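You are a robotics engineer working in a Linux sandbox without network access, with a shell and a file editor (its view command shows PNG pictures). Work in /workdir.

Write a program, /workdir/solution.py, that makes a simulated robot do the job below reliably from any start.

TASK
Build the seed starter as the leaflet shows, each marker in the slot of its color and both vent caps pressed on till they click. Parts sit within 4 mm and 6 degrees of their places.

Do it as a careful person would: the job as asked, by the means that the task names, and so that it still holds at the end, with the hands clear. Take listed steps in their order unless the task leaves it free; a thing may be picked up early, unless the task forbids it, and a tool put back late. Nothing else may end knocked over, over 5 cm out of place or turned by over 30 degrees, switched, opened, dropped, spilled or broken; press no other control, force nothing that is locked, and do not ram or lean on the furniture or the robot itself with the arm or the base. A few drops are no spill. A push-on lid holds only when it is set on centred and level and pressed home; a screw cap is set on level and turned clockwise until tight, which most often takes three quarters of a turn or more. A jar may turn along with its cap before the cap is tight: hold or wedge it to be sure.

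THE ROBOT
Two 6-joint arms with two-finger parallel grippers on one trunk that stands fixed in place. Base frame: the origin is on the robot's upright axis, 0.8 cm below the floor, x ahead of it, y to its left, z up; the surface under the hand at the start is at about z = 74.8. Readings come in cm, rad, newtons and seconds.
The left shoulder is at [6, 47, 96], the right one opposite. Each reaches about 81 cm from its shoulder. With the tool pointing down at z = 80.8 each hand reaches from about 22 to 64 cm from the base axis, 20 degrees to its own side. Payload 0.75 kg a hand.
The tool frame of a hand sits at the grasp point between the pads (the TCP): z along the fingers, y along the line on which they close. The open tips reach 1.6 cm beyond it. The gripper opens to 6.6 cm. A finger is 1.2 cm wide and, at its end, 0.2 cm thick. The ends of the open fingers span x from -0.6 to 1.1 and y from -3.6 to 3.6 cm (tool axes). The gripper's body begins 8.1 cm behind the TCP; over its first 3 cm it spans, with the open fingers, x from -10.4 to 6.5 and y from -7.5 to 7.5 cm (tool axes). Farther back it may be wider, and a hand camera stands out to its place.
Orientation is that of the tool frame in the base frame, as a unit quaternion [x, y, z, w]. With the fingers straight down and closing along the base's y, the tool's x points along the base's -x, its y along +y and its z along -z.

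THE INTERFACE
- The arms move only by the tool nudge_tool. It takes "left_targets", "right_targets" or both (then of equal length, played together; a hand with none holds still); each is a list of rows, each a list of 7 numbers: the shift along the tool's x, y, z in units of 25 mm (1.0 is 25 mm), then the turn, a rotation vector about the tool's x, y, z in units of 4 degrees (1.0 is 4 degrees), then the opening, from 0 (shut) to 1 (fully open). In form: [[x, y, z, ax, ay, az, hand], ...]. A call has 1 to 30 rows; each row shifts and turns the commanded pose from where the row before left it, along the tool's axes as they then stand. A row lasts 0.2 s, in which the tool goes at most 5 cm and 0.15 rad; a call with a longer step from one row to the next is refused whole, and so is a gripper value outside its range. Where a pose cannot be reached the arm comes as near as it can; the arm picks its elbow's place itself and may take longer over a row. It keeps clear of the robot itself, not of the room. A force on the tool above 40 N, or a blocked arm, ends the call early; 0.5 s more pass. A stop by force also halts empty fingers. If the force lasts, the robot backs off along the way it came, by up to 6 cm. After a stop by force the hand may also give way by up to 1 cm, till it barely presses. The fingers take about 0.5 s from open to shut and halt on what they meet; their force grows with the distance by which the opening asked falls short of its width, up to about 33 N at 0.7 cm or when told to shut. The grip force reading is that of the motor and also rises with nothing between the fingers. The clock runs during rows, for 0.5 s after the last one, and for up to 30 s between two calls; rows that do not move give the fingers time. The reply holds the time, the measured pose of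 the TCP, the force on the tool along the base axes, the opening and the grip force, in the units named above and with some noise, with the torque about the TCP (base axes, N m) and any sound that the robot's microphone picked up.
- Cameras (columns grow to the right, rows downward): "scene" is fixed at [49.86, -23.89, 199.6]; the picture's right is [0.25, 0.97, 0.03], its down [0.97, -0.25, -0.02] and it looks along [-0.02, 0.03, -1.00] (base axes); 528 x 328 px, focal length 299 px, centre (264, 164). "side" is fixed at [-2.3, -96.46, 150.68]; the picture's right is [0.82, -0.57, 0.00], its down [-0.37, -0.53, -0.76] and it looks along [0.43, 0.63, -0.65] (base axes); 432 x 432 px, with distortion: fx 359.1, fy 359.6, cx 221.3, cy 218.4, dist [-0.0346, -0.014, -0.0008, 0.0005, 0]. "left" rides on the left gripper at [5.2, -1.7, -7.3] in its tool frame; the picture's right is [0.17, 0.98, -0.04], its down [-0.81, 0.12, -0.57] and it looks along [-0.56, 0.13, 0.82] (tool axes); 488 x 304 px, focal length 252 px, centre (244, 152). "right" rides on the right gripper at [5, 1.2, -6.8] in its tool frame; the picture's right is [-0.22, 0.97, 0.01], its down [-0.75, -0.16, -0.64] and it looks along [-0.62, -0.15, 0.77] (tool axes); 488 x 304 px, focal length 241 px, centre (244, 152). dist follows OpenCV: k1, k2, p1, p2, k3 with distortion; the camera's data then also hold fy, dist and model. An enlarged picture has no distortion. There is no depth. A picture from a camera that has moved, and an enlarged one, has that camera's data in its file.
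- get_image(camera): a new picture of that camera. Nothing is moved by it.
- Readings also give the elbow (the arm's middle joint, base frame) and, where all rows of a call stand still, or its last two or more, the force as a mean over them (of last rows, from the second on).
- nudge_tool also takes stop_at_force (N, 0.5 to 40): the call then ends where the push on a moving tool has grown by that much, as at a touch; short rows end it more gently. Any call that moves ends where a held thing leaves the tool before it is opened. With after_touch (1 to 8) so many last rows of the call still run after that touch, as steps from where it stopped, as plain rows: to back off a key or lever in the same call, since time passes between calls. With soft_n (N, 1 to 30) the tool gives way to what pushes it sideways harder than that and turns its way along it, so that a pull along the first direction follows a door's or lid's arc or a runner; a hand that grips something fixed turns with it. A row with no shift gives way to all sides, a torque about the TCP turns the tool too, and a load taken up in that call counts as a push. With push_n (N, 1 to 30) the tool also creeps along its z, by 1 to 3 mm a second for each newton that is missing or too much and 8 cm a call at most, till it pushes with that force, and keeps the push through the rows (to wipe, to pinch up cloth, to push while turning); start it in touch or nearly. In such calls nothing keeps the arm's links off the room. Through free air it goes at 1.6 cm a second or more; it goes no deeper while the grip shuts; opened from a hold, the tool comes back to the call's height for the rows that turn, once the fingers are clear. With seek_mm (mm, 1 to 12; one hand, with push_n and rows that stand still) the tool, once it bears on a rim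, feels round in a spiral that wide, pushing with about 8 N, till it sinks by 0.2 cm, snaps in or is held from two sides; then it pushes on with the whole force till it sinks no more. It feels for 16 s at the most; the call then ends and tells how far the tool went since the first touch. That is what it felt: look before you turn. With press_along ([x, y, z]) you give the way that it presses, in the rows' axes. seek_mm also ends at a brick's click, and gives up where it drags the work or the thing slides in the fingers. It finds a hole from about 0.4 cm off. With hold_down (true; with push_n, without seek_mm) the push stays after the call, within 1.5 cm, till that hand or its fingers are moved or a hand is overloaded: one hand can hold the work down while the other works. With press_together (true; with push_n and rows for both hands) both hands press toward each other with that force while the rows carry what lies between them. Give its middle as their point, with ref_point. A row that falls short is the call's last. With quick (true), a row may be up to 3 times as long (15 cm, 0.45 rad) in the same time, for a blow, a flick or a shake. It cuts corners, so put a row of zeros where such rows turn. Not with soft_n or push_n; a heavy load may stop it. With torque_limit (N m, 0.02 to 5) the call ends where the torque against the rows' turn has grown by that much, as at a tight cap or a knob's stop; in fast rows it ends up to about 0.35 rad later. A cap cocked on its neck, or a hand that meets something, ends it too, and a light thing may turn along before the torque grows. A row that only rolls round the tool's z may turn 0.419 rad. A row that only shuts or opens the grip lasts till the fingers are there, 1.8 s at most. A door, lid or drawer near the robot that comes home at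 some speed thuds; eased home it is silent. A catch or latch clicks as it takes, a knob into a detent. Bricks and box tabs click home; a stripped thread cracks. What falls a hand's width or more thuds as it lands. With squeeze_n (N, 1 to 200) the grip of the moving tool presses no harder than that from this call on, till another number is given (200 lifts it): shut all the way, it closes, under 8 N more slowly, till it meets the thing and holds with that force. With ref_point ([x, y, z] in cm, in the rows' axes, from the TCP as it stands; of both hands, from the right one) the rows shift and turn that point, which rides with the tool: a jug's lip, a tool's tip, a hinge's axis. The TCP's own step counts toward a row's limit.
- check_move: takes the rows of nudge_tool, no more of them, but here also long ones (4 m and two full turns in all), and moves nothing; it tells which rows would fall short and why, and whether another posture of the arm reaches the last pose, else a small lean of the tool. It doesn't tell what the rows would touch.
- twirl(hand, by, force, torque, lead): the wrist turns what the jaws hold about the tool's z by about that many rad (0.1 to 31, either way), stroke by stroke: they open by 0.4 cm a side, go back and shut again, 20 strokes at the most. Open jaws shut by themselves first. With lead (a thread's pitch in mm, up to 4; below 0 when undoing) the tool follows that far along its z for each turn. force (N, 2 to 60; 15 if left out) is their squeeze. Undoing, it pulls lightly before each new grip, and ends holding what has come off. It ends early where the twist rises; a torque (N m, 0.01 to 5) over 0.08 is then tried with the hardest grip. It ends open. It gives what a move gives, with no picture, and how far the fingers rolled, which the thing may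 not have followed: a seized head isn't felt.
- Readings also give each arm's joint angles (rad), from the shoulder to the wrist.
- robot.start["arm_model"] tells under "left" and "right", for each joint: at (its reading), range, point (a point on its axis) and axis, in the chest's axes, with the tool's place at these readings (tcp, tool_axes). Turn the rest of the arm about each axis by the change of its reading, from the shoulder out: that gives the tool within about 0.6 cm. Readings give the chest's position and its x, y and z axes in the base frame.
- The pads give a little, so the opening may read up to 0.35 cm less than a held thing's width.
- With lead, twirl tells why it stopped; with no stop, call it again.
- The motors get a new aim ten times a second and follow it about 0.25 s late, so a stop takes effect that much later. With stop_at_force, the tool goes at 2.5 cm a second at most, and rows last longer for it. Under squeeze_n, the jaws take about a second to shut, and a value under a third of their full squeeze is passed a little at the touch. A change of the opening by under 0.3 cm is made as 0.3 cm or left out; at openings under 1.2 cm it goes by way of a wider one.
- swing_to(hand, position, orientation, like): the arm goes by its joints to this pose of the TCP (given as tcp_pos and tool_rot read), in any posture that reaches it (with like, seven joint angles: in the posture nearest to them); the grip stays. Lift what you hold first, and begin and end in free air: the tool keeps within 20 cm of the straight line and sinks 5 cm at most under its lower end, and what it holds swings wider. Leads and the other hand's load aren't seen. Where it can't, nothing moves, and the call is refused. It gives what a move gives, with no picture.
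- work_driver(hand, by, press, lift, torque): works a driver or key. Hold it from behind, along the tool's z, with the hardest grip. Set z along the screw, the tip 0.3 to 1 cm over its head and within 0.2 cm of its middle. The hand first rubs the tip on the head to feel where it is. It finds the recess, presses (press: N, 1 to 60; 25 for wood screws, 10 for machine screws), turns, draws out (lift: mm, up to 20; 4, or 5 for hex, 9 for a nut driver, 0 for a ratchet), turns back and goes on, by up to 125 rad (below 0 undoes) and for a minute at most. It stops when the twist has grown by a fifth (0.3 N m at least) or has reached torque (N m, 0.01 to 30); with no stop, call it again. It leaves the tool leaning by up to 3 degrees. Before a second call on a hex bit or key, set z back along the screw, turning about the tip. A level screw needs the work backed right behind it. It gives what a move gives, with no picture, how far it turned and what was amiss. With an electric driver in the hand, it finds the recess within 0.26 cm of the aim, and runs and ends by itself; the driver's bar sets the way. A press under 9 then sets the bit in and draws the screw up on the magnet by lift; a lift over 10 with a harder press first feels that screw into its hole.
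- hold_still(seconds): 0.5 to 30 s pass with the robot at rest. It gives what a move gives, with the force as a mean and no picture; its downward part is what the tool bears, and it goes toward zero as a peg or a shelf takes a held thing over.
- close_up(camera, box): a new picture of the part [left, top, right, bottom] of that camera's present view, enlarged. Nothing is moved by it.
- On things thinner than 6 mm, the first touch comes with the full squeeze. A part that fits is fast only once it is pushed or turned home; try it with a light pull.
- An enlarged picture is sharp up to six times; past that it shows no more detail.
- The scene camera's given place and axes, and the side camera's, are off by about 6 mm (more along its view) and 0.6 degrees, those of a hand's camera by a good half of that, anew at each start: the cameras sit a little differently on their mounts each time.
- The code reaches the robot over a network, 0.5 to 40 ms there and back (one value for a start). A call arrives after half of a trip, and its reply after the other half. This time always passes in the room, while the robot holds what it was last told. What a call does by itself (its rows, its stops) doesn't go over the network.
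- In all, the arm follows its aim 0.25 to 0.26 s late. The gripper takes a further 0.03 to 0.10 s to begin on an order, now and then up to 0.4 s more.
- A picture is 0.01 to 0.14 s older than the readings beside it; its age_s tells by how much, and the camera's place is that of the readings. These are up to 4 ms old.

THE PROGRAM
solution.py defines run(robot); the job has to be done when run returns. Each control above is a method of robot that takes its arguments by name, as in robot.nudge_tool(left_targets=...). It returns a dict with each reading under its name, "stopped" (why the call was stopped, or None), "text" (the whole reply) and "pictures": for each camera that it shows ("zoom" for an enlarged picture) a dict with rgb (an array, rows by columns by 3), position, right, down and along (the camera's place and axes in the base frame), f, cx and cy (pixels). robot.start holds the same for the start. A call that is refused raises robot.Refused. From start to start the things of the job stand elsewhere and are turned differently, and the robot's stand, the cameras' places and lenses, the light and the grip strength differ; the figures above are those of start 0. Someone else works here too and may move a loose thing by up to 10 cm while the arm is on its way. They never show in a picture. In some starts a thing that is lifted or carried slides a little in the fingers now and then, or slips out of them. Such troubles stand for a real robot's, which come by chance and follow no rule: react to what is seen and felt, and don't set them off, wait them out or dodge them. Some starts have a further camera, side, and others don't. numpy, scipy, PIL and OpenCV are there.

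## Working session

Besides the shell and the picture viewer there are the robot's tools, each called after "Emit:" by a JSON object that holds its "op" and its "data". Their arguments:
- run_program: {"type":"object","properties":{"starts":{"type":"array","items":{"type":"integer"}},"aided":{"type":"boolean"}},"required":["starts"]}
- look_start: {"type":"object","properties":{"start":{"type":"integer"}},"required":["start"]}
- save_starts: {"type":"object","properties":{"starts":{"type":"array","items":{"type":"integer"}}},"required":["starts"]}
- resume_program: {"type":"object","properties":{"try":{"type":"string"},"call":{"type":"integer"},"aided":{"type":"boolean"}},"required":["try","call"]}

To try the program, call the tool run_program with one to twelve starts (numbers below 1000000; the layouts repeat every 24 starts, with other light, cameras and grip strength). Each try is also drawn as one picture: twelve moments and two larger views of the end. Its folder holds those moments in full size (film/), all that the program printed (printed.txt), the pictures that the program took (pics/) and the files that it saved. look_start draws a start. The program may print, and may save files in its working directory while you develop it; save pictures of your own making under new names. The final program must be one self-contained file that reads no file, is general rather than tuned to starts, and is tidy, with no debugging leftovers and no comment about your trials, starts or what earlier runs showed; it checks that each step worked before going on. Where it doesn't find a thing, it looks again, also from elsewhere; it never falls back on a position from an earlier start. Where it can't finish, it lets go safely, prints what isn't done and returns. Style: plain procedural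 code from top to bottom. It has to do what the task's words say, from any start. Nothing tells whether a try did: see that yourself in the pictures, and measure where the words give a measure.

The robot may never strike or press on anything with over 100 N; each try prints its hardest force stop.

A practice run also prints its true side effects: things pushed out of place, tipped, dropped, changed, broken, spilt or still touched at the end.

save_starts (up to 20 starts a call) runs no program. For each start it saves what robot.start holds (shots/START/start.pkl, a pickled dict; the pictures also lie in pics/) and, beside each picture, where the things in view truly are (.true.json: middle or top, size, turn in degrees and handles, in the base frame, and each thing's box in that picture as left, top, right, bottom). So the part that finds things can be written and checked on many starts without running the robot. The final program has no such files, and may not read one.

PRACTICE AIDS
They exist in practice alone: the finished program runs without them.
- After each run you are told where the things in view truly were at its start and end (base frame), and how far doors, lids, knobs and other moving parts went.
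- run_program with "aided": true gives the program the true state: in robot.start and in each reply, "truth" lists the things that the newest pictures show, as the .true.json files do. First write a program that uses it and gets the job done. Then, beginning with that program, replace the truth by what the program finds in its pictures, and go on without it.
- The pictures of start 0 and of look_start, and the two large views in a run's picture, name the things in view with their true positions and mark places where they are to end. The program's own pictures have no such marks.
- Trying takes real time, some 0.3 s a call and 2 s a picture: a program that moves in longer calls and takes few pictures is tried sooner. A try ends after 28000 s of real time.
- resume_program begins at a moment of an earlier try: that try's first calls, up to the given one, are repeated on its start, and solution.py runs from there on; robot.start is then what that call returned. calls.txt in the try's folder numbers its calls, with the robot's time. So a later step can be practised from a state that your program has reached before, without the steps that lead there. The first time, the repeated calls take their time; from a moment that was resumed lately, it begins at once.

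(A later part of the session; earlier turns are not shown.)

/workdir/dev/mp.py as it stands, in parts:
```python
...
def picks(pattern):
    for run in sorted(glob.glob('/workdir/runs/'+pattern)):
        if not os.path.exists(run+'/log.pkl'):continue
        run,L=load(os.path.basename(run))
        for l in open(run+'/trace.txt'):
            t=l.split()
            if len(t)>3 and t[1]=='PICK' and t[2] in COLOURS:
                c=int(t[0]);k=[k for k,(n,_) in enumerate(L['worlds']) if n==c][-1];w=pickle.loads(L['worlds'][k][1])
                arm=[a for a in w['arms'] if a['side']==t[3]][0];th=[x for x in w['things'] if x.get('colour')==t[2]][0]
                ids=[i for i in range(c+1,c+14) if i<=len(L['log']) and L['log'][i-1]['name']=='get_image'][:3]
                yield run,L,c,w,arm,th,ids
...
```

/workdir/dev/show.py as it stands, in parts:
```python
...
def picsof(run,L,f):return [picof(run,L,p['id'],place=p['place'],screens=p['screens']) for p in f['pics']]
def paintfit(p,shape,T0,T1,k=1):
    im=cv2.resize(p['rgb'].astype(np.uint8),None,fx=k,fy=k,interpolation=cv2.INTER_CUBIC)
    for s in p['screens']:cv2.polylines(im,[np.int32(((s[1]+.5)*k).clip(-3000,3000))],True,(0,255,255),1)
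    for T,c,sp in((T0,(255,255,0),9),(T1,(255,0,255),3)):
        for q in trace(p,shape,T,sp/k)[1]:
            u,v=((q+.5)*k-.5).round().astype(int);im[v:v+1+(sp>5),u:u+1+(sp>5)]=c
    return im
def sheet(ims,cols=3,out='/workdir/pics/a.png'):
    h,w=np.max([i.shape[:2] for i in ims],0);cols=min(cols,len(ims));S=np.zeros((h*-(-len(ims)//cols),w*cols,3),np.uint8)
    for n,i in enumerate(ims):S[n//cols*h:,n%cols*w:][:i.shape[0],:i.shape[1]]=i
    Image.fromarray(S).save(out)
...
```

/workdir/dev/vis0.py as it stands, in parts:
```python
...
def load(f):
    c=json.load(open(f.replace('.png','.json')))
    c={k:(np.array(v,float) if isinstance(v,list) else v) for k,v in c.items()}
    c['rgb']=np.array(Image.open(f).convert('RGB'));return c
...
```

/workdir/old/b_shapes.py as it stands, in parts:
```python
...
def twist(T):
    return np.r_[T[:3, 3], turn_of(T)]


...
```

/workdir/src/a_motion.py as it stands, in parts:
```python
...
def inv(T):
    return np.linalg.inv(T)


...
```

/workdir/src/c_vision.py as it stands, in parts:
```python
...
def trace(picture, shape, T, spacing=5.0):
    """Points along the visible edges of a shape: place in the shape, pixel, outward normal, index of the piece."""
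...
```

View /workdir/runs/049_start112/film/10_680s.png

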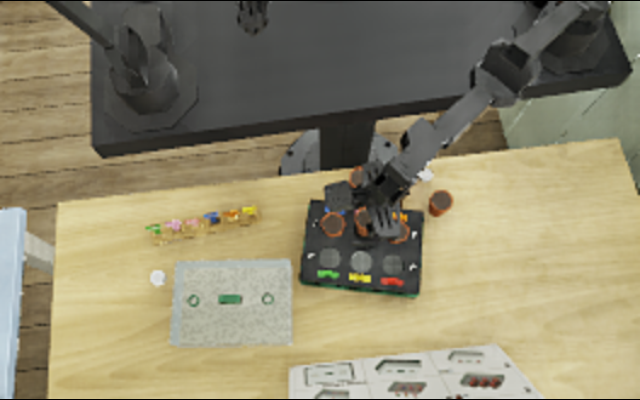

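```bash
cd /workdir && cat dev/show.py | head -60; cat src/c_vision.py
```

```text
"""show.py RUN fit... : draws the fits (prior green, result magenta, screens cyan); 'p12' is a plain picture"""
from dims import *
def load(run):
    run=glob.glob(f'/workdir/runs/{run}')[0];return run,pickle.load(open(run+'/log.pkl','rb'))
def picof(run,L,i,**k):
    while not L['log'][i-1].get('r',{}).get('pictures'):i+=1
    d=dict(list(L['log'][i-1]['r']['pictures'].values())[0])
    ids=[j+1 for j,c in enumerate(L['log']) if c.get('r',{}).get('pictures')]
    fs=sorted((f for f in glob.glob(run+'/pics/*.png') if not os.path.basename(f).startswith('000')),key=lambda f:int(os.path.basename(f).split('_')[0]))
    d['rgb']=np.array(Image.open(fs[ids.index(i)-len(ids)]).convert('RGB'));return dict(make_picture(d),**k)
def picsof(run,L,f):return [picof(run,L,p['id'],place=p['place'],screens=p['screens']) for p in f['pics']]
def paintfit(p,shape,T0,T1,k=1):
    im=cv2.resize(p['rgb'].astype(np.uint8),None,fx=k,fy=k,interpolation=cv2.INTER_CUBIC)
    for s in p['screens']:cv2.polylines(im,[np.int32(((s[1]+.5)*k).clip(-3000,3000))],True,(0,255,255),1)
    for T,c,sp in((T0,(255,255,0),9),(T1,(255,0,255),3)):
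        for q in trace(p,shape,T,sp/k)[1]:
            u,v=((q+.5)*k-.5).round().astype(int);im[v:v+1+(sp>5),u:u+1+(sp>5)]=c
    return im
def sheet(ims,cols=3,out='/workdir/pics/a.png'):
    h,w=np.max([i.shape[:2] for i in ims],0);cols=min(cols,len(ims));S=np.zeros((h*-(-len(ims)//cols),w*cols,3),np.uint8)
    for n,i in enumerate(ims):S[n//cols*h:,n%cols*w:][:i.shape[0],:i.shape[1]]=i
    Image.fromarray(S).save(out)
def worldof(L,n=-1):
    w=pickle.loads(L['worlds'][n][1]);w['scene']=dict(make_picture(L['start']['pictures']['scene']),place=w['eye']);w['reserved']=np.zeros(MAP_CELLS,np.uint8);return w
if __name__=='__main__':
    ims=[]
    for a in sys.argv[1:]:
        if '_' in a:run,L=load(a.replace('_','_start'));continue
        if a[0]=='p':new=[picof(run,L,int(a[1:]))['rgb'].astype(np.uint8)]
        else:
            f=L['fits'][int(a.rstrip('zw'))];ps=picsof(run,L,f);ps=ps[-1:] if a[-1]=='z' else ps[:1] if a[-1]=='w' else ps
            new=[paintfit(p,f['shape'],f['T'],f['r']['pose']) for p in ps]
        for im in new:ims.append(cv2.putText(im,a,(3,14),0,.5,(255,0,0),1))
    sheet(ims)
# ---------------------------------------------------------------- fitting shapes to pictures

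SHARP_EDGE = 0.06


def make_picture(data):
    u, _, vt = np.linalg.svd(np.column_stack([data["right"], data["down"], data["along"]]))
    place = pose(data["position"])
    place[:3, :3] = u @ vt
    rgb = np.asarray(data["rgb"], np.float32)
    hue = colour_space(cv2.GaussianBlur(rgb, (0, 0), 0.7))
    return {"rgb": rgb, "hue": hue, "tones": {"any": hue}, "screens": [],
            "f": data["f"], "centre": np.array([data["cx"], data["cy"]]) - 0.5, "read": place, "place": place}


def colour_space(rgb):
    """Red against green, yellow against blue, and a little lightness, all in logarithms."""
    return np.log(np.asarray(rgb, np.float32) + 12) @ np.float32([[1, 0.4, 0.15], [-1, 0.4, 0.15], [0, -0.8, 0.15]])


def likeness(picture, tone):
    if tone not in picture["tones"]:
        colour, weight = TONES[tone]
        gloom = (tone == "pale") * (2.0 - picture["hue"][..., 2]).clip(0)
        picture["tones"][tone] = -size((picture["hue"] - colour_space(colour)) * np.float32([1, 1, weight])) - gloom
    return picture["tones"][tone]


def project(picture, points):
    seen = carry(inv(picture["place"]), points)
    return picture["centre"] + picture["f"] * seen[..., :2] / np.maximum(seen[..., 2:], 0.3)


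def ray_hit(picture, pixels, height):
    rays = np.insert((np.asarray(pixels, float) - picture["centre"]) / picture["f"], 2, 1, axis=-1) @ picture["place"][:3, :3].T
    return picture["place"][:3, 3] + rays * (height - picture["place"][2, 3]) / rays[..., 2:]


def sample(image, pixels):
    pixels = pixels.astype(np.float32)
    return cv2.remap(image, pixels[..., 0], pixels[..., 1], cv2.INTER_LINEAR, borderMode=cv2.BORDER_REPLICATE)


def within(picture, pixels, margin=3):
    return ((pixels > margin) & (pixels < np.array(picture["rgb"].shape[1::-1]) - 1 - margin)).all(-1)


def silhouette(picture, T, corners):
    """Outline of a convex piece: its corners in order, their pixels, and the outward normals of its sides."""
    corners = corners[carry(inv(picture["place"]) @ T, corners)[:, 2] > 0.8]
    if len(corners) < 3:
        return None
    pixels = project(picture, carry(T, corners))
    order = cv2.convexHull(pixels.astype(np.float32), returnPoints=False)[:, 0]
    sides = np.roll(pixels[order], -1, 0) - pixels[order]
    return corners[order], pixels[order], unit(sides[:, ::-1] * [1, -1])


def outside(outline, pixels):
    return (pixels @ outline[2].T - (outline[1] * outline[2]).sum(1)).max(-1)


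def hide(picture, shape, T):
    """Note that this shape stands in front of whatever else is sought in the picture."""
    picture["screens"] += filter(None, (silhouette(picture, T, part["corners"]) for part in shape))


def trace(picture, shape, T, spacing=5.0):
    """Points along the visible edges of a shape: place in the shape, pixel, outward normal, index of the piece."""
    eye = carry(inv(T), picture["place"][:3, 3])
    outlines = [silhouette(picture, T, part["corners"]) if part["facing"] is None or (eye - part["corners"][0]) @ part["facing"] > 0 else None
                for part in shape]
    found = [(np.zeros((0, 3)), np.zeros((0, 2)), np.zeros((0, 2)), np.zeros(0, int))]
    for index, (part, outline) in enumerate(zip(shape, outlines)):
        if outline is None or part["tone"] is None:
            continue
        corners, pixels, normals = outline
        run = np.r_[0, np.cumsum(np.linalg.norm(np.roll(pixels, -1, 0) - pixels, axis=1))]
        count = int(np.clip(run[-1] / spacing, 10, 400))
        at = np.interp((np.arange(count) + 0.5) / count * run[-1], run, np.arange(len(run)))
        side = np.minimum(at.astype(int), len(corners) - 1)
        points = corners[side] + (np.roll(corners, -1, 0) - corners)[side] * (at - side)[:, None]
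        pixels = project(picture, carry(T, points))
        keep = within(picture, pixels)
        if not keep.any():
            continue
        for other, cover in zip(shape, outlines):
            if other is not part and cover is not None and other["rank"] >= max(part["rank"], 1) and not other["through"]:
                keep &= outside(cover, pixels) > 0.7
        if part["through"] and outlines[index + part["through"]] is not None:
            keep &= outside(outlines[index + part["through"]], pixels) < 0.2
        for screen in picture["screens"]:
            keep &= outside(screen, pixels) > picture["f"] / 100
        found.append((points[keep], pixels[keep], normals[side][keep], np.full(keep.sum(), index)))
    return [np.concatenate(column) for column in zip(*found)]


def find_edges(picture, shape, pixels, normals, pieces, reach):
    """How far out along each normal the piece's tone ends, and how sharply."""
    steps = np.arange(-reach - 2.5, reach + 2.6, 0.5)
    lines = pixels[:, None] + steps[:, None] * normals[:, None]
    tones = np.array([part["tone"] for part in shape])[pieces]
    fall = np.zeros((len(lines), len(steps) - 10), np.float32)
    for tone in set(tones):
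        profile = sample(likeness(picture, tone), lines[tones == tone])
        drop = profile[:, 2:-8] - profile[:, 8:-2]
        fall[tones == tone] = size(drop) if tone == "any" else drop
    best = np.argmax(np.sqrt(np.maximum(fall, 0)) * np.exp(-0.4 * (steps[5:-5] / reach) ** 2), axis=1)
    rows, near = np.arange(len(best)), best[:, None] + np.arange(11)
    colours = sample(picture["rgb"], lines[rows[:, None], near])
    change = (np.diff(colours, axis=1) * unit(colours[:, 8] - colours[:, 2])[:, None]).sum(-1).clip(1e-3) ** 2
    return (change * (steps[near[:, :-1]] + 0.25)).sum(1) / change.sum(1), fall[rows, best]


def fit(pictures, shape, T, slack, reaches=(6, 3, 2), guess=None):
    """Pull a shape's edges onto the pictures. slack: how far it may be from guess, along and about its own axes."""
    guess = T if guess is None else guess
    prior = np.diag(np.array(slack, float) ** -2)
    result = {"pose": T, "share": 0.0, "count": 0, "weight": np.zeros((6, 6)), "contrast": 0.0}
    for reach in reaches:
        slopes, gaps, widths, falls = [], [], [], []
        for picture in pictures:
            points, pixels, normals, pieces = trace(picture, shape, T)
            if len(points):
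                view = inv(picture["place"]) @ T
                seen = carry(view, points)
                zoom = picture["f"] / seen[:, 2]
                gap, fall = find_edges(picture, shape, pixels, normals, pieces, round(reach * max(1, np.median(zoom) / 35)))
                push = np.c_[normals, -(normals * seen[:, :2]).sum(1) / seen[:, 2]] * zoom[:, None] @ view[:3, :3]
                slopes.append(np.c_[push, np.cross(points, push)])
                gaps.append(gap), widths.append(0.4 + 0.012 * zoom), falls.append(fall)
        if sum(map(len, gaps)) < 8:
            return dict(result, share=0.0, count=0, contrast=0.0)
        slopes, gaps, widths, falls = map(np.concatenate, (slopes, gaps, widths, falls))
        sharp = np.clip(falls / SHARP_EDGE - 0.5, 0, 1)
        step = np.zeros(6)
        for loose in (reach, reach / 2, reach / 3, reach / 4):
            miss = (gaps - slopes @ step) / widths
            trust = sharp / (1 + (miss / max(1.0, loose)) ** 2) ** 1.5 / widths ** 2
            trust *= min(0.5, 40 / (sharp.sum() + 1))
            weight = slopes.T @ (slopes * trust[:, None])
            step = np.linalg.solve(weight + prior, slopes.T @ (trust * gaps) + prior @ twist(inv(T) @ guess))
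        T = T @ pose(step[:3], step[3:])
        matched = (abs(miss) < 2) & (falls > SHARP_EDGE)
        result = {"pose": T, "share": matched.mean(), "count": matched.sum(), "weight": weight, "contrast": np.sqrt(falls[matched]).sum() / max(len(falls), 20)}
    return result


def search(picture, shape, T, radius, turns=(0.0,), axis=2):
    """Coarse search: slide the shape by up to radius across one of its axes and try some turns about that axis."""
    view = inv(picture["place"]) @ T
    points = trace(picture, shape, T, 12)[0]
    middle = points.mean(0) if len(points) else shape[0]["corners"].mean(0)
    zoom = picture["f"] / np.linalg.norm(carry(view, middle))
    count = int(np.clip(radius * zoom / 1.5, 2, 14))
    blur = max(1, round(0.6 * radius * zoom / count))
    grid = np.mgrid[-count:count + 1, -count:count + 1].reshape(2, -1).T / count
    grid = grid[(grid ** 2).sum(1) < 1.1]
    shifts = np.insert(grid * radius, axis, 0, axis=1) @ T[:3, :3].T
    slopes = {}
    for tone in {part["tone"] for part in shape} - {None}:
        if (tone, blur) not in picture["tones"]:
            soft = np.atleast_3d(cv2.GaussianBlur(likeness(picture, tone), (0, 0), blur))
            slope = np.stack(np.gradient(soft, axis=(1, 0)), -1) * np.float32(-2.5 * blur)
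            picture["tones"][tone, blur] = np.take_along_axis(slope, size(slope).argmax(-1)[..., None, None], 2)[:, :, 0] if tone == "any" else slope[:, :, 0]
        slopes[tone] = picture["tones"][tone, blur]
    best, best_score = T, 0.0
    for turn in turns:
        turned = T @ swivel(turn, axis)
        points, _, normals, pieces = trace(picture, shape, turned, 12)
        if len(points) < 6:
            continue
        pixels = project(picture, carry(turned, points)[:, None] + shifts)
        tones = np.array([part["tone"] for part in shape])[pieces]
        fall = np.zeros(pixels.shape[:2])
        for tone in set(tones):
            fall[tones == tone] = (sample(slopes[tone], pixels[tones == tone]) * normals[tones == tone, None]).sum(-1)
        fall[tones == "any"] = abs(fall[tones == "any"])
        score = (fall / (abs(fall) + 0.15) * within(picture, pixels)).mean(0) * (1 - 0.15 * (grid ** 2).sum(1))
        if score.max() > best_score:
            best, best_score = pose(shifts[score.argmax()]) @ turned, score.max()
    return best


def locate(pictures, shape, T, slack, radius=0.0, turns=(0.0,), axis=2, pivot=None):
    """Find a shape near the pose T. Search and slack go by the axes of the pivot, which is T if left out."""
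    pivot = T if pivot is None else pivot
    local = inv(pivot) @ T
    shape = moved(shape, local)
    start = search(pictures[0], shape, pivot, radius, turns, axis) if radius else pivot
    found = fit(pictures, shape, start, slack, guess=pivot)
    return dict(found, pose=found["pose"] @ local)


def merit(found):
    return found["count"] * (2 - 1 / max(found["share"], 0.1))


def locate_best(picture, shape, T, slack, radii, **options):
    """The best find from searches of several widths."""
    return max((locate([picture], shape, T, slack, radius, **options) for radius in radii), key=lambda found: found["count"] * found["share"])


def locate_marker(picture, shape, T, along, across):
    """A standing marker shows faintly: go by how its colour differs from the background, and try many starts."""
    tone, rgb = shape[0]["tone"], cv2.GaussianBlur(picture["rgb"], (0, 0), 0.7)
    change = TONES[tone][0] - np.median(rgb[:len(rgb) // 3], axis=(0, 1))
    picture = dict(picture, tones={tone: rgb @ np.float32(unit(change - change.mean()) / 100)})
    starts = [T @ flat(x, y, 0) for x in np.arange(-along, along + 0.1, 0.5) for y in np.arange(-across, across + 0.1, 0.25)]
    finds = [fit([picture], shape, start, (0.1 + along / 3, across, 0.12, 0.06, 0.04, 0.06), guess=T) for start in starts]
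    return max(finds, key=lambda found: found["contrast"] * (1 - size((found["pose"] - T)[:3, 3]) / 10))
```

```bash
cd /workdir && cat > dev/opens.py <<'E'
"""opens.py RUNPREFIX... : openings that fell short"""
import sys,glob,pickle,numpy as np
for pre in sys.argv[1:]:
  for d in sorted(glob.glob(f'runs/{pre}_start*')):
    try:L=pickle.load(open(d+'/log.pkl','rb'))
    except Exception as e:continue
    out=[];n=0
    for i,c in enumerate(L['log']):
        if c['name']=='nudge_tool' and 'squeeze_n' in c['kw'] and 'r' in c:
            s='left' if 'left_targets' in c['kw'] else 'right'
            o=c['kw'][s+'_targets'][-1][6]*6.6
            if o>0:
                n+=1;w=c['r'][s+'_width']
                if abs(w-o)>0.15:out.append((i+1,round(o,2),w))
    print(d[5:],n,out)
E
python3 dev/opens.py 044 045 046 048 049
```

```text
044_start74 27 []
044_start79 11 []
044_start80 25 []
044_start82 27 []
044_start84 25 []
044_start85 9 []
045_start79 8 []
045_start85 8 []
046_start79 0 []
046_start85 0 []
048_start106 24 []
048_start107 21 []
048_start108 21 []
048_start109 22 []
048_start110 28 []
048_start111 23 []
049_start112 12 [(397, 5.97, 4.67)]
049_start113 25 []
049_start114 22 []
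049_start115 25 []
049_start116 24 []
049_start117 23 []
```

```bash
cd /workdir && python3 - <<'E'
import sys; sys.path.insert(0,'dev')
from show import *
run,L=load('049_start112')
ims=[]
for n in (222,224,225,228,229):
    f=L['fits'][n];p=picsof(run,L,f)[0]
    print(n,f['who'],f['r']['share'],f['r']['count'],twist(inv(f['T'])@f['r']['pose']))
    ims.append(paintfit(p,f['shape'],f['T'],f['r']['pose'],3)[30:600,560:1150])
sheet(ims)
E
cat src/b_shapes.py
```

```text
222 inspect_load 0.948905109489051 130 [-0.097  0.082  0.009  0.012  0.009 -0.001]
224 inspect_load 0.6292517006802721 185 [ 0.286 -0.303 -0.113 -0.047 -0.052 -0.001]
225 inspect_load 0.7287581699346405 223 [-0.474  0.252 -0.551  0.041  0.078 -0.016]
228 inspect_load 0.7481751824817519 205 [ 0.014 -0.046 -0.122 -0.013 -0.005  0.   ]
229 inspect_load 0.84375 243 [-0.705  0.237 -0.406  0.028  0.116  0.01 ]
# ---------------------------------------------------------------- the parts, as convex pieces

# A tone is a colour to compare with, and how much lightness counts in that. For the tone "any", every edge counts.
TONES = {
    "pale": ((190, 215, 255), 0.0), "white": ((255, 255, 255), 1.0), "dark": ((0, 0, 0), 1.0),
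    "bright": ((900, 850, 600), 1.0), "green": ((0, 110, 45), 0.0), "clay": ((200, 55, 25), 0.2),
    "red": ((200, 0, 5), 0.0), "yellow": ((225, 210, 0), 0.0), "lime": ((30, 190, 15), 0.0),
    "orange": ((250, 110, 0), 0.0), "pink": ((255, 180, 245), 1.0), "blue": ((20, 90, 240), 0.0),
}
COLOURS = ("red", "yellow", "lime", "orange", "pink", "blue")
SOCKETS = [(x, y) for x in (-10.78, 10.78) for y in (-3.6, 3.6)]
HOLES = [(x, y) for y in (3.6, -3.6) for x in (-6.8, 0.0, 6.8)]
SLOTS = [(x, y) for y in (7.18, -7.18) for x in (-6.8, 0.0, 6.8)]
MARKER_HEIGHT = 5.6
RINGS = [(-7.5, 0.0), (7.5, 0.0)]
RACK_PITCH, RACK_FLOOR = 4.2, 0.8


def piece(corners, tone, rank=1, facing=None, through=0):
    """A piece hides edges of no higher rank (rank 0 hides none); with facing, only seen from that side.

    With through, the piece is one mouth of a hole and shows only inside the piece that many places on.
    """
    return {"corners": np.asarray(corners, float), "tone": tone, "rank": rank, "facing": facing, "through": through}


def moved(shape, T, scale=1.0):
    return [dict(part, corners=carry(T, part["corners"] * scale),
                 facing=None if part["facing"] is None else T[:3, :3] @ part["facing"]) for part in shape]


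def shiny(shape):
    """Seen from near by, pale parts mirror their surroundings, so that only their outline tells."""
    return [dict(part, tone="any") if part["tone"] == "pale" else part for part in shape if part["tone"] != "white"]


def above(shape, level):
    return [dict(part, corners=np.maximum(part["corners"], [-np.inf, -np.inf, level])) for part in shape]


def lathe(*profile):
    angles = np.linspace(0, 2 * np.pi, 36, endpoint=False)
    return np.array([(r * np.cos(a), r * np.sin(a), z) for r, z in profile for a in angles])


def block(half_x, half_y, heights, x=0.0, y=0.0, rounding=0.0):
    corners = []
    for sx, sy, z in itertools.product((1, -1), (1, -1), heights):
        for a in np.linspace(0, np.pi / 2, 4 if rounding else 1):
            corners.append((x + sx * (half_x - rounding + rounding * np.cos(a)), y + sy * (half_y - rounding + rounding * np.sin(a)), z))
        corners += [(x + sx * u, y + sy * half_y, z) for u in np.arange(1.2, half_x - 1.5, 2.4)]
        corners += [(x + sx * half_x, y + sy * v, z) for v in np.arange(1.2, half_y - 1.5, 2.4)]
    return np.array(corners)


def finger_shape(width, length=5.6):
    tip = np.array([(x, width / 2 + y, 1.6) for x in (-0.2, 0.82) for y in (0.045, 0.22)])
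    taper = np.array([(x, y, -1) for x in (-0.4, 0.17) for y in (0.119, 0.53)])
    return [piece(np.vstack([tip, tip + length * taper]) * [1, side, 1], "dark") for side in (1, -1)]


def socket_shape():
    return [piece(lathe((1.15, 1.74)), "bright"), piece(lathe((0.76, 1.65)), "dark", 2)]


def hole_shape():
    return [piece(lathe((2.37, 0.0)), "any", 0, through=1), piece(lathe((2.37, 0.5)), "any", 0, through=-1)]


def slot_shape(colour):
    return [piece(block(2.21, 0.61, [0.5]), colour), piece(block(0.96, 0.5, [0.5, 1.68], rounding=0.08), colour),
            piece(block(0.655, 0.2, [1.68]), "dark", 2)]


def ring_shape():
    return [piece(lathe((1.1, 7.25), (1.1, 8.05)), "green"),
            piece(lathe((0.84, 7.25)), "pale", 2, through=1), piece(lathe((0.84, 8.05)), "pale", 2, through=-1)]


def spread(shapes, places):
    return [part for shape, (x, y) in zip(shapes, places) for part in moved(shape, flat(x, y, 0))]


def reservoir_shape():
    outline = np.vstack([block(12.7, 9.2, [0], rounding=1.0), block(13.02, 9.53, [2.45], rounding=1.3), block(12.85, 9.36, [2.8], rounding=1.15)])
    walls = [piece(block(0.1, 9.0, [1.0, 2.85], x=side * 12.4), None, 3, (side, 0, 0)) for side in (1, -1)]
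    walls += [piece(block(12.5, 0.1, [1.0, 2.85], y=side * 8.9), None, 3, (0, side, 0)) for side in (1, -1)]
    return [piece(outline, "green", 0), piece(block(9.2, 7.0, [0.32]), "white", 0)] + walls + spread([socket_shape()] * 4, SOCKETS)


def deck_shape():
    return ([piece(block(12.5, 9.0, [0, 1.1]), "dark", 0), piece(block(2.5, 0.4, [0.5, 2.6]), None, 3)]
            + spread([hole_shape()] * 6, HOLES) + spread(map(slot_shape, COLOURS), SLOTS))


def dome_shape():
    handle = np.vstack([block(2.17, 0.75, [7.35, 9.3], rounding=0.3), block(1.97, 0.55, [7.25, 9.5], rounding=0.15)])
    return [piece(handle, "green"), piece(block(12.0, 8.5, [0, 7.05], rounding=0.6), "pale", 0)] + spread([ring_shape()] * 2, RINGS)


def leg_shape():
    return [piece(lathe((0.65, 0), (0.7, 0.05), (0.7, 3.95), (0.65, 4.0)), "pale"), piece(lathe((0.42, 3.7), (0.42, 4.6), (0.15, 5.2)), "pale")]


def pot_shape():
    return [piece(lathe((1.84, 0), (2.28, 4.85)), "clay"), piece(lathe((2.5, 4.85), (2.5, 6.2)), "clay"),
            piece(lathe((2.33, 5.65)), "dark", 2, UP, 1), piece(lathe((2.33, 6.2)), "dark", 2, UP, -1)]


def marker_shape(colour):
    return [piece(block(0.6, 0.15, [0, 3.6]), colour), piece(block(1.5, 0.15, [3.4, MARKER_HEIGHT]), colour)]


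def cap_shape():
    return [piece(lathe((1.55, 0), (1.55, 1.17), (1.35, 1.37)), "pale"), piece(lathe((1.48, 1.3)), "white", 2)]


def shape_of(world, thing):
    makers = {"reservoir": reservoir_shape, "deck": deck_shape, "dome": dome_shape, "leg": leg_shape, "pot": pot_shape, "cap": cap_shape}
    shape = marker_shape(thing["colour"]) if thing["kind"] == "marker" else makers[thing["kind"]]()
    return moved(shape, np.eye(4), world["scale"])


# The room that each part takes up, as convex lumps.
LUMPS = {
    "reservoir": [block(12.7, 9.2, [0, 0.3])] + [block(0.3, 9.4, [0, 2.8], x=x) for x in (-12.7, 12.7)]
    + [block(12.9, 0.3, [0, 2.8], y=y) for y in (-9.2, 9.2)] + [lathe((1.15, 0), (1.15, 1.74)) + (x, y, 0) for x, y in SOCKETS],
    "deck": [block(12.5, 9.0, [0, 0.5]), block(2.5, 0.4, [0, 2.6])] + [block(0.96, 0.5, [0, 1.68], x, y) for x, y in SLOTS],
    "dome": [block(12.0, 8.5, [0, 7.25]), block(2.2, 0.75, [7.25, 9.5])],
    "rack": [block(12.8, 2.2, [0, 0.8])] + [block(1.3, 0.7, [0, 2.3], x * RACK_PITCH) for x in np.arange(-2.5, 3)],
    "leg": [lathe((0.7, 0), (0.7, 4.0), (0.2, 5.2))[::6]],
    "pot": [lathe((1.85, 0), (2.5, 4.8), (2.5, 6.2))[::3]],
    "marker": [np.vstack([block(0.6, 0.15, [0]), block(1.5, 0.15, [3.4, 5.6])])],
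    "cap": [lathe((1.55, 0), (1.55, 1.37))[::4]],
}
# The ways in which a small part can rest on a level top, about its middle.
RESTS = {
    "leg": [np.eye(4), pose((-2.4, 0, 0.7), (0, np.pi / 2, 0))],
    "pot": [np.eye(4), pose((-3.3, 0, 1.83), (0, np.pi / 2 - 0.135, 0))],
    "marker": [pose((0, 2.8, 0.15), (np.pi / 2, 0, 0))],
    "cap": [np.eye(4)],
}


def sized(world, T):
    """A pose within a part, for the size that the parts have."""
    return flat(*T[:3, 3] * (world["scale"] - 1)) @ T
```

View /workdir/pics/a.png

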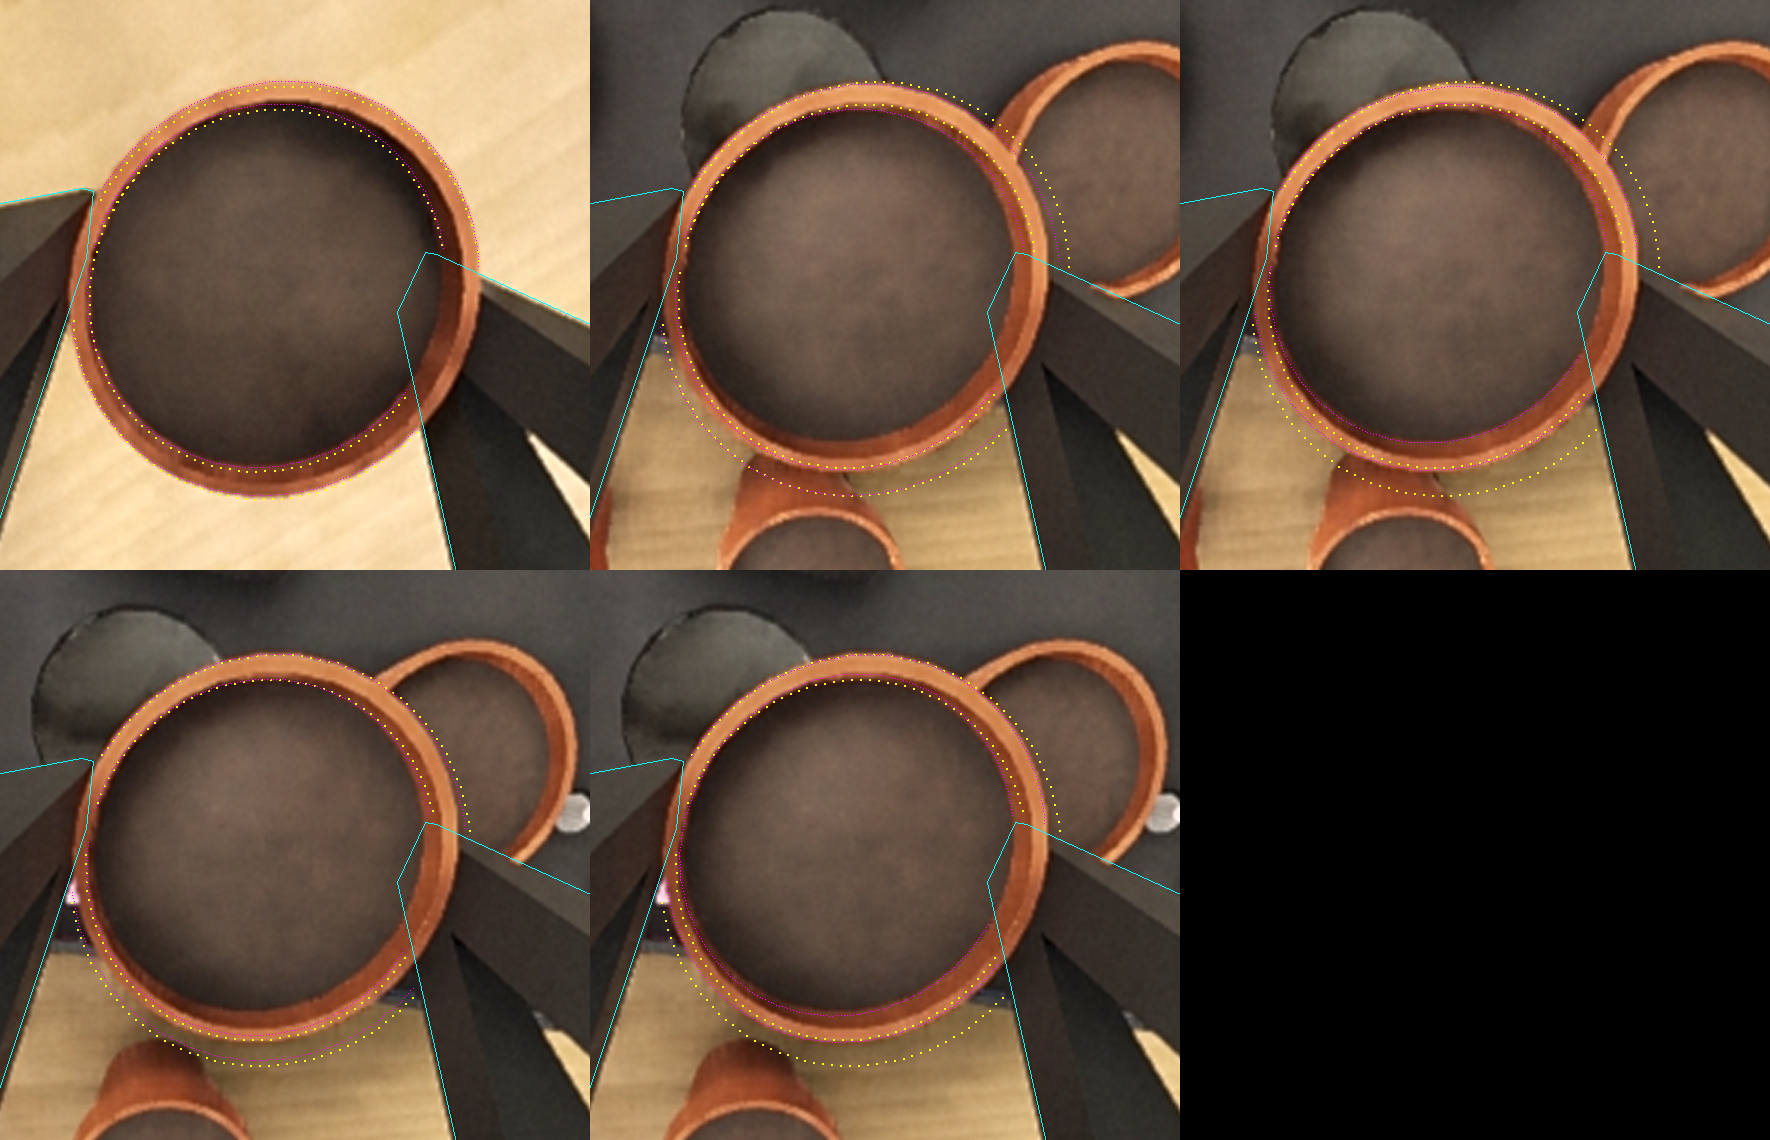

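```bash
cd /workdir && cat > dev/slidstat.py <<'E'
import sys,glob,pickle,numpy as np
sys.path.insert(0,'dev')
from show import *
import collections
H=collections.defaultdict(list)
for pre in sys.argv[1:]:
  for d in sorted(glob.glob(f'runs/{pre}_start*')):
    try:L=pickle.load(open(d+'/log.pkl','rb'))
    except Exception as e:continue
    F=L['fits'];picks=[(int(l.split()[0]),l.split()[2]) for l in open(d+'/trace.txt') if ' PICK ' in l and 'FAILED' not in l]
    n=0
    while n<len(F)-1:
        a,b=F[n],F[n+1]
        if a['who']==b['who']=='inspect_load' and a['at']==b['at'] and len(b['a'])>1:
            k=[p for c,p in picks if c<=a['at']][-1]
            ra,rb=a['r'],b['r'];ratio=rb['count']*rb['share']/max(1,ra['count']*ra['share']);dd=twist(inv(ra['pose'])@rb['pose'])
            H[k].append(ratio)
            if ratio>1.1:print(d[5:].replace('start',''),n,k,'%.2f %d | %.2f %d | %.2f'%(ra['share'],ra['count'],rb['share'],rb['count'],ratio),dd[:3].round(2),np.degrees(dd[3:5]).round(1))
            n+=1
        n+=1
for k,v in H.items():print(k,len(v),np.percentile(v,[50,90,97,99]).round(2))
E
python3 dev/slidstat.py 044 048 049
```

```text
044_74 191 pot 0.07 11 | 0.78 153 | 120.05 [ 0.82 -1.19  0.95] [-22.4 -18.2]
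044_74 195 pot 0.63 110 | 0.92 155 | 2.06 [ 1.75 -1.35  0.23] [-15.  -20.1]
044_74 199 pot 0.72 166 | 0.95 225 | 1.78 [-0.3   0.53  0.13] [6.  3.2]
044_74 203 pot 0.81 162 | 0.88 173 | 1.16 [ 0.35 -0.46 -0.03] [-4.9 -4.3]
044_74 215 pot 0.81 170 | 0.88 189 | 1.21 [ 0.34 -0.31 -0.02] [-3.4 -4.2]
044_74 227 pot 0.74 157 | 0.87 195 | 1.47 [ 0.52 -0.5   0.06] [-5.4 -6.3]
044_74 231 pot 0.89 204 | 0.95 226 | 1.18 [-0.31  0.39  0.1 ] [4.5 3.3]
044_74 247 pot 0.17 19 | 0.50 52 | 8.06 [ 1.96 -1.94  1.36] [-25.2 -24.3]
044_74 605 dome 0.96 97 | 0.98 128 | 1.35 [-0.02  0.    0.  ] [ 0. -0.]
044_74 617 cap 0.83 25 | 0.93 27 | 1.21 [ 0.07  0.04 -0.07] [ 0.1 -2. ]
044_79 86 leg 0.94 32 | 1.00 34 | 1.13 [-0.01 -0.01  0.01] [-0.1 -0.6]
044_79 88 leg 0.39 35 | 0.35 52 | 1.32 [-1.29 -1.42  0.34] [-17.8  15.2]
044_79 99 leg 0.53 53 | 0.55 56 | 1.11 [ 0.04  0.02 -0.09] [-0.5  0.6]
044_80 571 dome 0.84 74 | 0.84 83 | 1.12 [ 0.01  0.   -0.  ] [ 0. -0.]
044_82 52 leg 0.90 26 | 1.00 30 | 1.29 [-0.01 -0.01 -0.02] [-0.6  0.1]
044_82 76 leg 0.37 28 | 0.33 40 | 1.26 [-1.74 -0.42 -0.25] [-4.4 15.4]
044_82 209 pot 0.72 151 | 0.98 204 | 1.83 [ 0.04  0.01 -0.31] [-0.1  0.2]
044_82 492 dome 0.65 83 | 0.75 98 | 1.37 [-0.07  0.06  0.06] [0.3 0.3]
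044_82 497 dome 0.88 82 | 0.86 95 | 1.13 [-0. -0. -0.] [-0.1  0. ]
044_84 80 leg 0.79 26 | 0.85 29 | 1.21 [-0.01 -0.    0.03] [ 0.  -0.5]
044_84 82 leg 0.75 56 | 0.79 60 | 1.13 [ 0.01  0.   -0.01] [-0.1  0. ]
044_84 152 pot 0.86 202 | 0.94 217 | 1.16 [-0.11 -0.35  0.01] [-3.7  1. ]
044_84 512 dome 0.81 65 | 0.89 87 | 1.46 [-0.02 -0.01  0.  ] [-0.  0.]
044_84 518 cap 0.81 26 | 0.88 28 | 1.16 [0.   0.01 0.  ] [ 0.6 -0.3]
048_106 44 cap 0.95 36 | 1.00 38 | 1.11 [ 0.07  0.11 -0.12] [ 2.  -1.7]
048_106 171 pot 0.92 106 | 0.97 111 | 1.11 [-0.05  0.03  0.03] [0.3 0.2]
048_106 492 dome 0.18 17 | 0.83 69 | 18.26 [ 0.15 -0.05 -0.99] [-0.4 -0.6]
048_106 504 dome 0.83 73 | 0.87 87 | 1.25 [-0.02  0.    0.01] [0.  0.1]
048_106 527 cap 0.89 34 | 0.95 36 | 1.12 [ 0.06  0.02 -0.06] [ 0.1 -2.2]
048_107 46 leg 0.68 30 | 0.83 35 | 1.43 [ 0.1  -0.02 -0.06] [ 1.2 -1.2]
048_107 93 deck 0.71 163 | 0.96 234 | 1.95 [ 0.   -0.04 -0.37] [-3.  -0.2]
048_107 468 dome 0.52 74 | 0.75 83 | 1.62 [-0.31 -0.01 -0.07] [0.4 3.9]
048_107 472 dome 0.75 74 | 0.83 95 | 1.42 [-0.08  0.05  0.06] [0.  0.3]
048_107 483 dome 0.49 44 | 0.83 124 | 4.74 [ 0.39 -0.18 -0.36] [-1.1 -1.1]
048_107 486 dome 0.31 36 | 0.72 78 | 5.08 [0.42 0.12 0.22] [ 0.9 -3.5]
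048_107 506 dome 0.57 69 | 0.66 94 | 1.57 [-0. -0.  0.] [-0.1 -0. ]
048_107 514 dome 0.40 60 | 0.79 101 | 3.30 [ 0.27 -0.15 -0.29] [-1. -1.]
048_107 520 dome 0.26 35 | 0.79 88 | 7.69 [-0.4   0.11  0.41] [0.8 3.9]
048_107 527 dome 0.76 82 | 0.83 86 | 1.15 [-0.13  0.06  0.07] [0.3 0.6]
048_107 530 dome 0.72 70 | 0.78 107 | 1.64 [0. 0. 0.] [ 0.  -0.1]
048_107 536 dome 0.67 83 | 0.86 80 | 1.23 [-0.06  0.04  0.05] [0.1 0.5]
048_107 539 dome 0.83 75 | 0.84 87 | 1.18 [0.01 0.   0.  ] [-0.1 -0.1]
048_108 101 pot 0.75 73 | 0.80 76 | 1.11 [-0.1   0.04  0.06] [0.2 0.4]
048_108 468 dome 0.94 77 | 0.90 89 | 1.11 [ 0.  0. -0.] [-0.   0.1]
048_108 473 dome 0.83 62 | 0.90 84 | 1.48 [ 0.01  0.01 -0.01] [ 0.1 -0.1]
048_108 476 dome 0.87 67 | 0.89 74 | 1.13 [-0.  0.  0.] [ 0. -0.]
048_108 482 cap 0.90 26 | 0.93 28 | 1.12 [ 0.02 -0.01 -0.01] [ 0.1 -0.3]
048_108 498 cap 0.77 60 | 0.83 65 | 1.17 [-0.01  0.05  0.05] [2.2 0.2]
048_109 59 leg 0.38 25 | 0.46 51 | 2.46 [ 1.12 -1.11 -0.18] [-12.4 -12.5]
048_109 96 deck 0.94 334 | 0.95 387 | 1.17 [0.01 0.   0.01] [-0. -0.]
048_109 119 pot 0.71 67 | 0.76 72 | 1.15 [-0.11  0.08  0.06] [0.2 0.4]
048_109 143 pot 0.65 66 | 0.71 71 | 1.18 [-0.24  0.14  0.13] [0.7 1.4]
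048_109 456 dome 0.96 77 | 0.95 108 | 1.38 [-0.02  0.    0.01] [-0.   0.1]
048_109 486 cap 0.56 45 | 0.61 50 | 1.20 [-0.01 -0.03  0.01] [-1.8  0.3]
048_110 56 leg 0.89 25 | 0.93 27 | 1.13 [ 0.01  0.01 -0.06] [-0.   0.4]
048_110 129 pot 0.65 73 | 0.70 78 | 1.14 [-0.15  0.04  0.05] [0.1 0.3]
048_110 141 pot 0.70 81 | 0.77 89 | 1.21 [-0.11 -0.03  0.04] [-0.4  0.4]
048_110 502 dome 0.49 35 | 0.77 71 | 3.18 [-0.44 -0.02 -0.46] [-0.4  1.7]
048_110 506 dome 0.69 70 | 0.75 83 | 1.30 [0.02 0.02 0.02] [ 0.2 -0.1]
048_110 516 dome 0.69 66 | 0.79 90 | 1.57 [0.02 0.   0.01] [ 0.1 -0.1]
048_111 67 leg 0.90 26 | 0.93 28 | 1.12 [ 0.   -0.   -0.01] [-0.4  0.1]
048_111 80 leg 0.38 31 | 0.35 53 | 1.57 [-2.19  0.01 -0.21] [ 0.2 22.8]
048_111 91 leg 0.19 17 | 0.18 29 | 1.67 [-1.35  1.38  0.09] [12.7 10.7]
048_111 141 pot 0.90 112 | 0.96 119 | 1.14 [ 0.15 -0.05 -0.13] [-0.6 -1.1]
048_111 153 pot 0.55 59 | 0.60 69 | 1.28 [ 0.66 -0.42 -0.19] [-5.2 -7.9]
048_111 177 pot 0.52 59 | 0.72 81 | 1.90 [-0.08  0.3   0.21] [1.5 0.2]
048_111 502 dome 0.82 75 | 0.86 88 | 1.23 [ 0.07 -0.06  0.06] [-0.2 -0.2]
048_111 507 dome 0.64 55 | 0.84 82 | 1.95 [-0.18 -0.09 -0.16] [-0.6  0.9]
048_111 532 cap 0.67 56 | 0.73 61 | 1.19 [-0.05 -0.03  0.04] [-0.6  2.8]
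049_112 224 pot 0.63 185 | 0.73 223 | 1.40 [-0.78  0.57 -0.37] [5.  7.5]
049_112 228 pot 0.75 205 | 0.84 243 | 1.34 [-0.72  0.29 -0.28] [2.3 6.9]
049_112 232 pot 0.22 27 | 0.70 78 | 9.17 [-2.44  2.09  1.21] [25.6 30.4]
049_112 240 pot 0.67 73 | 0.75 82 | 1.26 [-0.06  0.03 -0.01] [0.4 0.5]
049_113 126 leg 0.88 29 | 0.91 31 | 1.11 [-0.01  0.02  0.04] [-0.3 -0.3]
049_113 150 leg 0.33 28 | 0.37 32 | 1.29 [ 0.   -0.   -0.01] [0.6 0.2]
049_113 215 pot 0.73 87 | 0.80 95 | 1.19 [0.02 0.06 0.03] [ 0.3 -0.2]
049_113 544 dome 0.26 15 | 0.74 51 | 9.55 [ 0.29 -0.06 -0.64] [-0.5 -1.6]
049_113 550 dome 0.52 45 | 0.71 50 | 1.53 [-0.29 -0.13  0.18] [-1.4  0.8]
049_113 560 dome 0.71 42 | 0.74 46 | 1.14 [-0.06 -0.02  0.04] [-0.3  0.1]
049_113 574 dome 0.63 32 | 0.70 55 | 1.91 [-0.19 -0.12  0.18] [-1.3 -0.4]
049_113 576 dome 0.67 35 | 0.71 60 | 1.82 [ 0.07  0.11 -0.14] [1.1 0.7]
049_113 587 dome 0.86 96 | 0.78 116 | 1.10 [ 0.03 -0.01  0.  ] [ 0.  -0.1]
049_113 590 dome 0.20 17 | 0.86 94 | 23.84 [-0.38  0.04  0.08] [0.4 2.3]
049_113 592 dome 0.69 91 | 0.74 114 | 1.34 [-0.02  0.01 -0.01] [0.1 0.1]
049_113 606 dome 0.75 43 | 0.77 51 | 1.21 [-0.01 -0.    0.  ] [0.  0.1]
049_114 82 leg 0.70 28 | 0.87 33 | 1.46 [ 0.34  0.16 -0.16] [ 3.8 -8.5]
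049_114 207 pot 0.66 58 | 0.74 64 | 1.23 [-0.37 -0.13  0.13] [-0.3  0.8]
049_114 243 pot 0.67 72 | 0.74 79 | 1.22 [-0.21  0.19  0.1 ] [0.8 1.2]
049_114 524 dome 0.79 68 | 0.74 92 | 1.27 [-0.23  0.02 -0.04] [0.2 1.7]
049_115 217 pot 0.79 88 | 0.87 98 | 1.23 [ 0.01  0.02 -0.06] [-0.3  0.1]
049_115 223 pot 0.76 74 | 0.80 78 | 1.11 [-0.02 -0.07  0.11] [ 0.2 -0.2]
049_115 247 pot 0.78 73 | 0.81 78 | 1.11 [-0.25 -0.03  0.07] [-0.   0.6]
049_115 582 dome 0.80 73 | 0.80 87 | 1.19 [-0.01 -0.    0.01] [-0. -0.]
049_116 227 pot 0.77 97 | 0.82 103 | 1.13 [-0.09  0.07  0.07] [0.6 0.3]
049_116 560 dome 0.80 69 | 0.81 79 | 1.16 [ 0. -0. -0.] [-0.   0.1]
049_116 563 dome 0.79 68 | 0.83 78 | 1.20 [ 0. -0.  0.] [0. 0.]
049_116 568 dome 0.76 56 | 0.81 70 | 1.34 [ 0.01 -0.   -0.  ] [-0.  -0.1]
049_117 101 leg 0.88 30 | 0.94 32 | 1.14 [ 0.    0.01 -0.01] [ 1.4 -0.9]
049_117 208 pot 0.78 78 | 0.83 83 | 1.13 [-0.1   0.05  0.06] [0.2 0.5]
049_117 232 pot 0.72 73 | 0.76 78 | 1.14 [-0.02 -0.03  0.01] [-0.1  0.1]
049_117 646 dome 0.79 76 | 0.82 82 | 1.12 [ 0. -0.  0.] [-0.   0.1]
049_117 671 cap 0.37 28 | 0.39 30 | 1.12 [-0.01  0.    0.02] [-0.5 -0.3]
leg 160 [1.   1.11 1.34 1.61]
deck 54 [1.   1.05 1.13 1.53]
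pot 315 [1.01 1.1  1.31 2.03]
dome 123 [ 1.    1.61  5.97 16.34]
cap 86 [1.   1.1  1.18 1.2 ]
```

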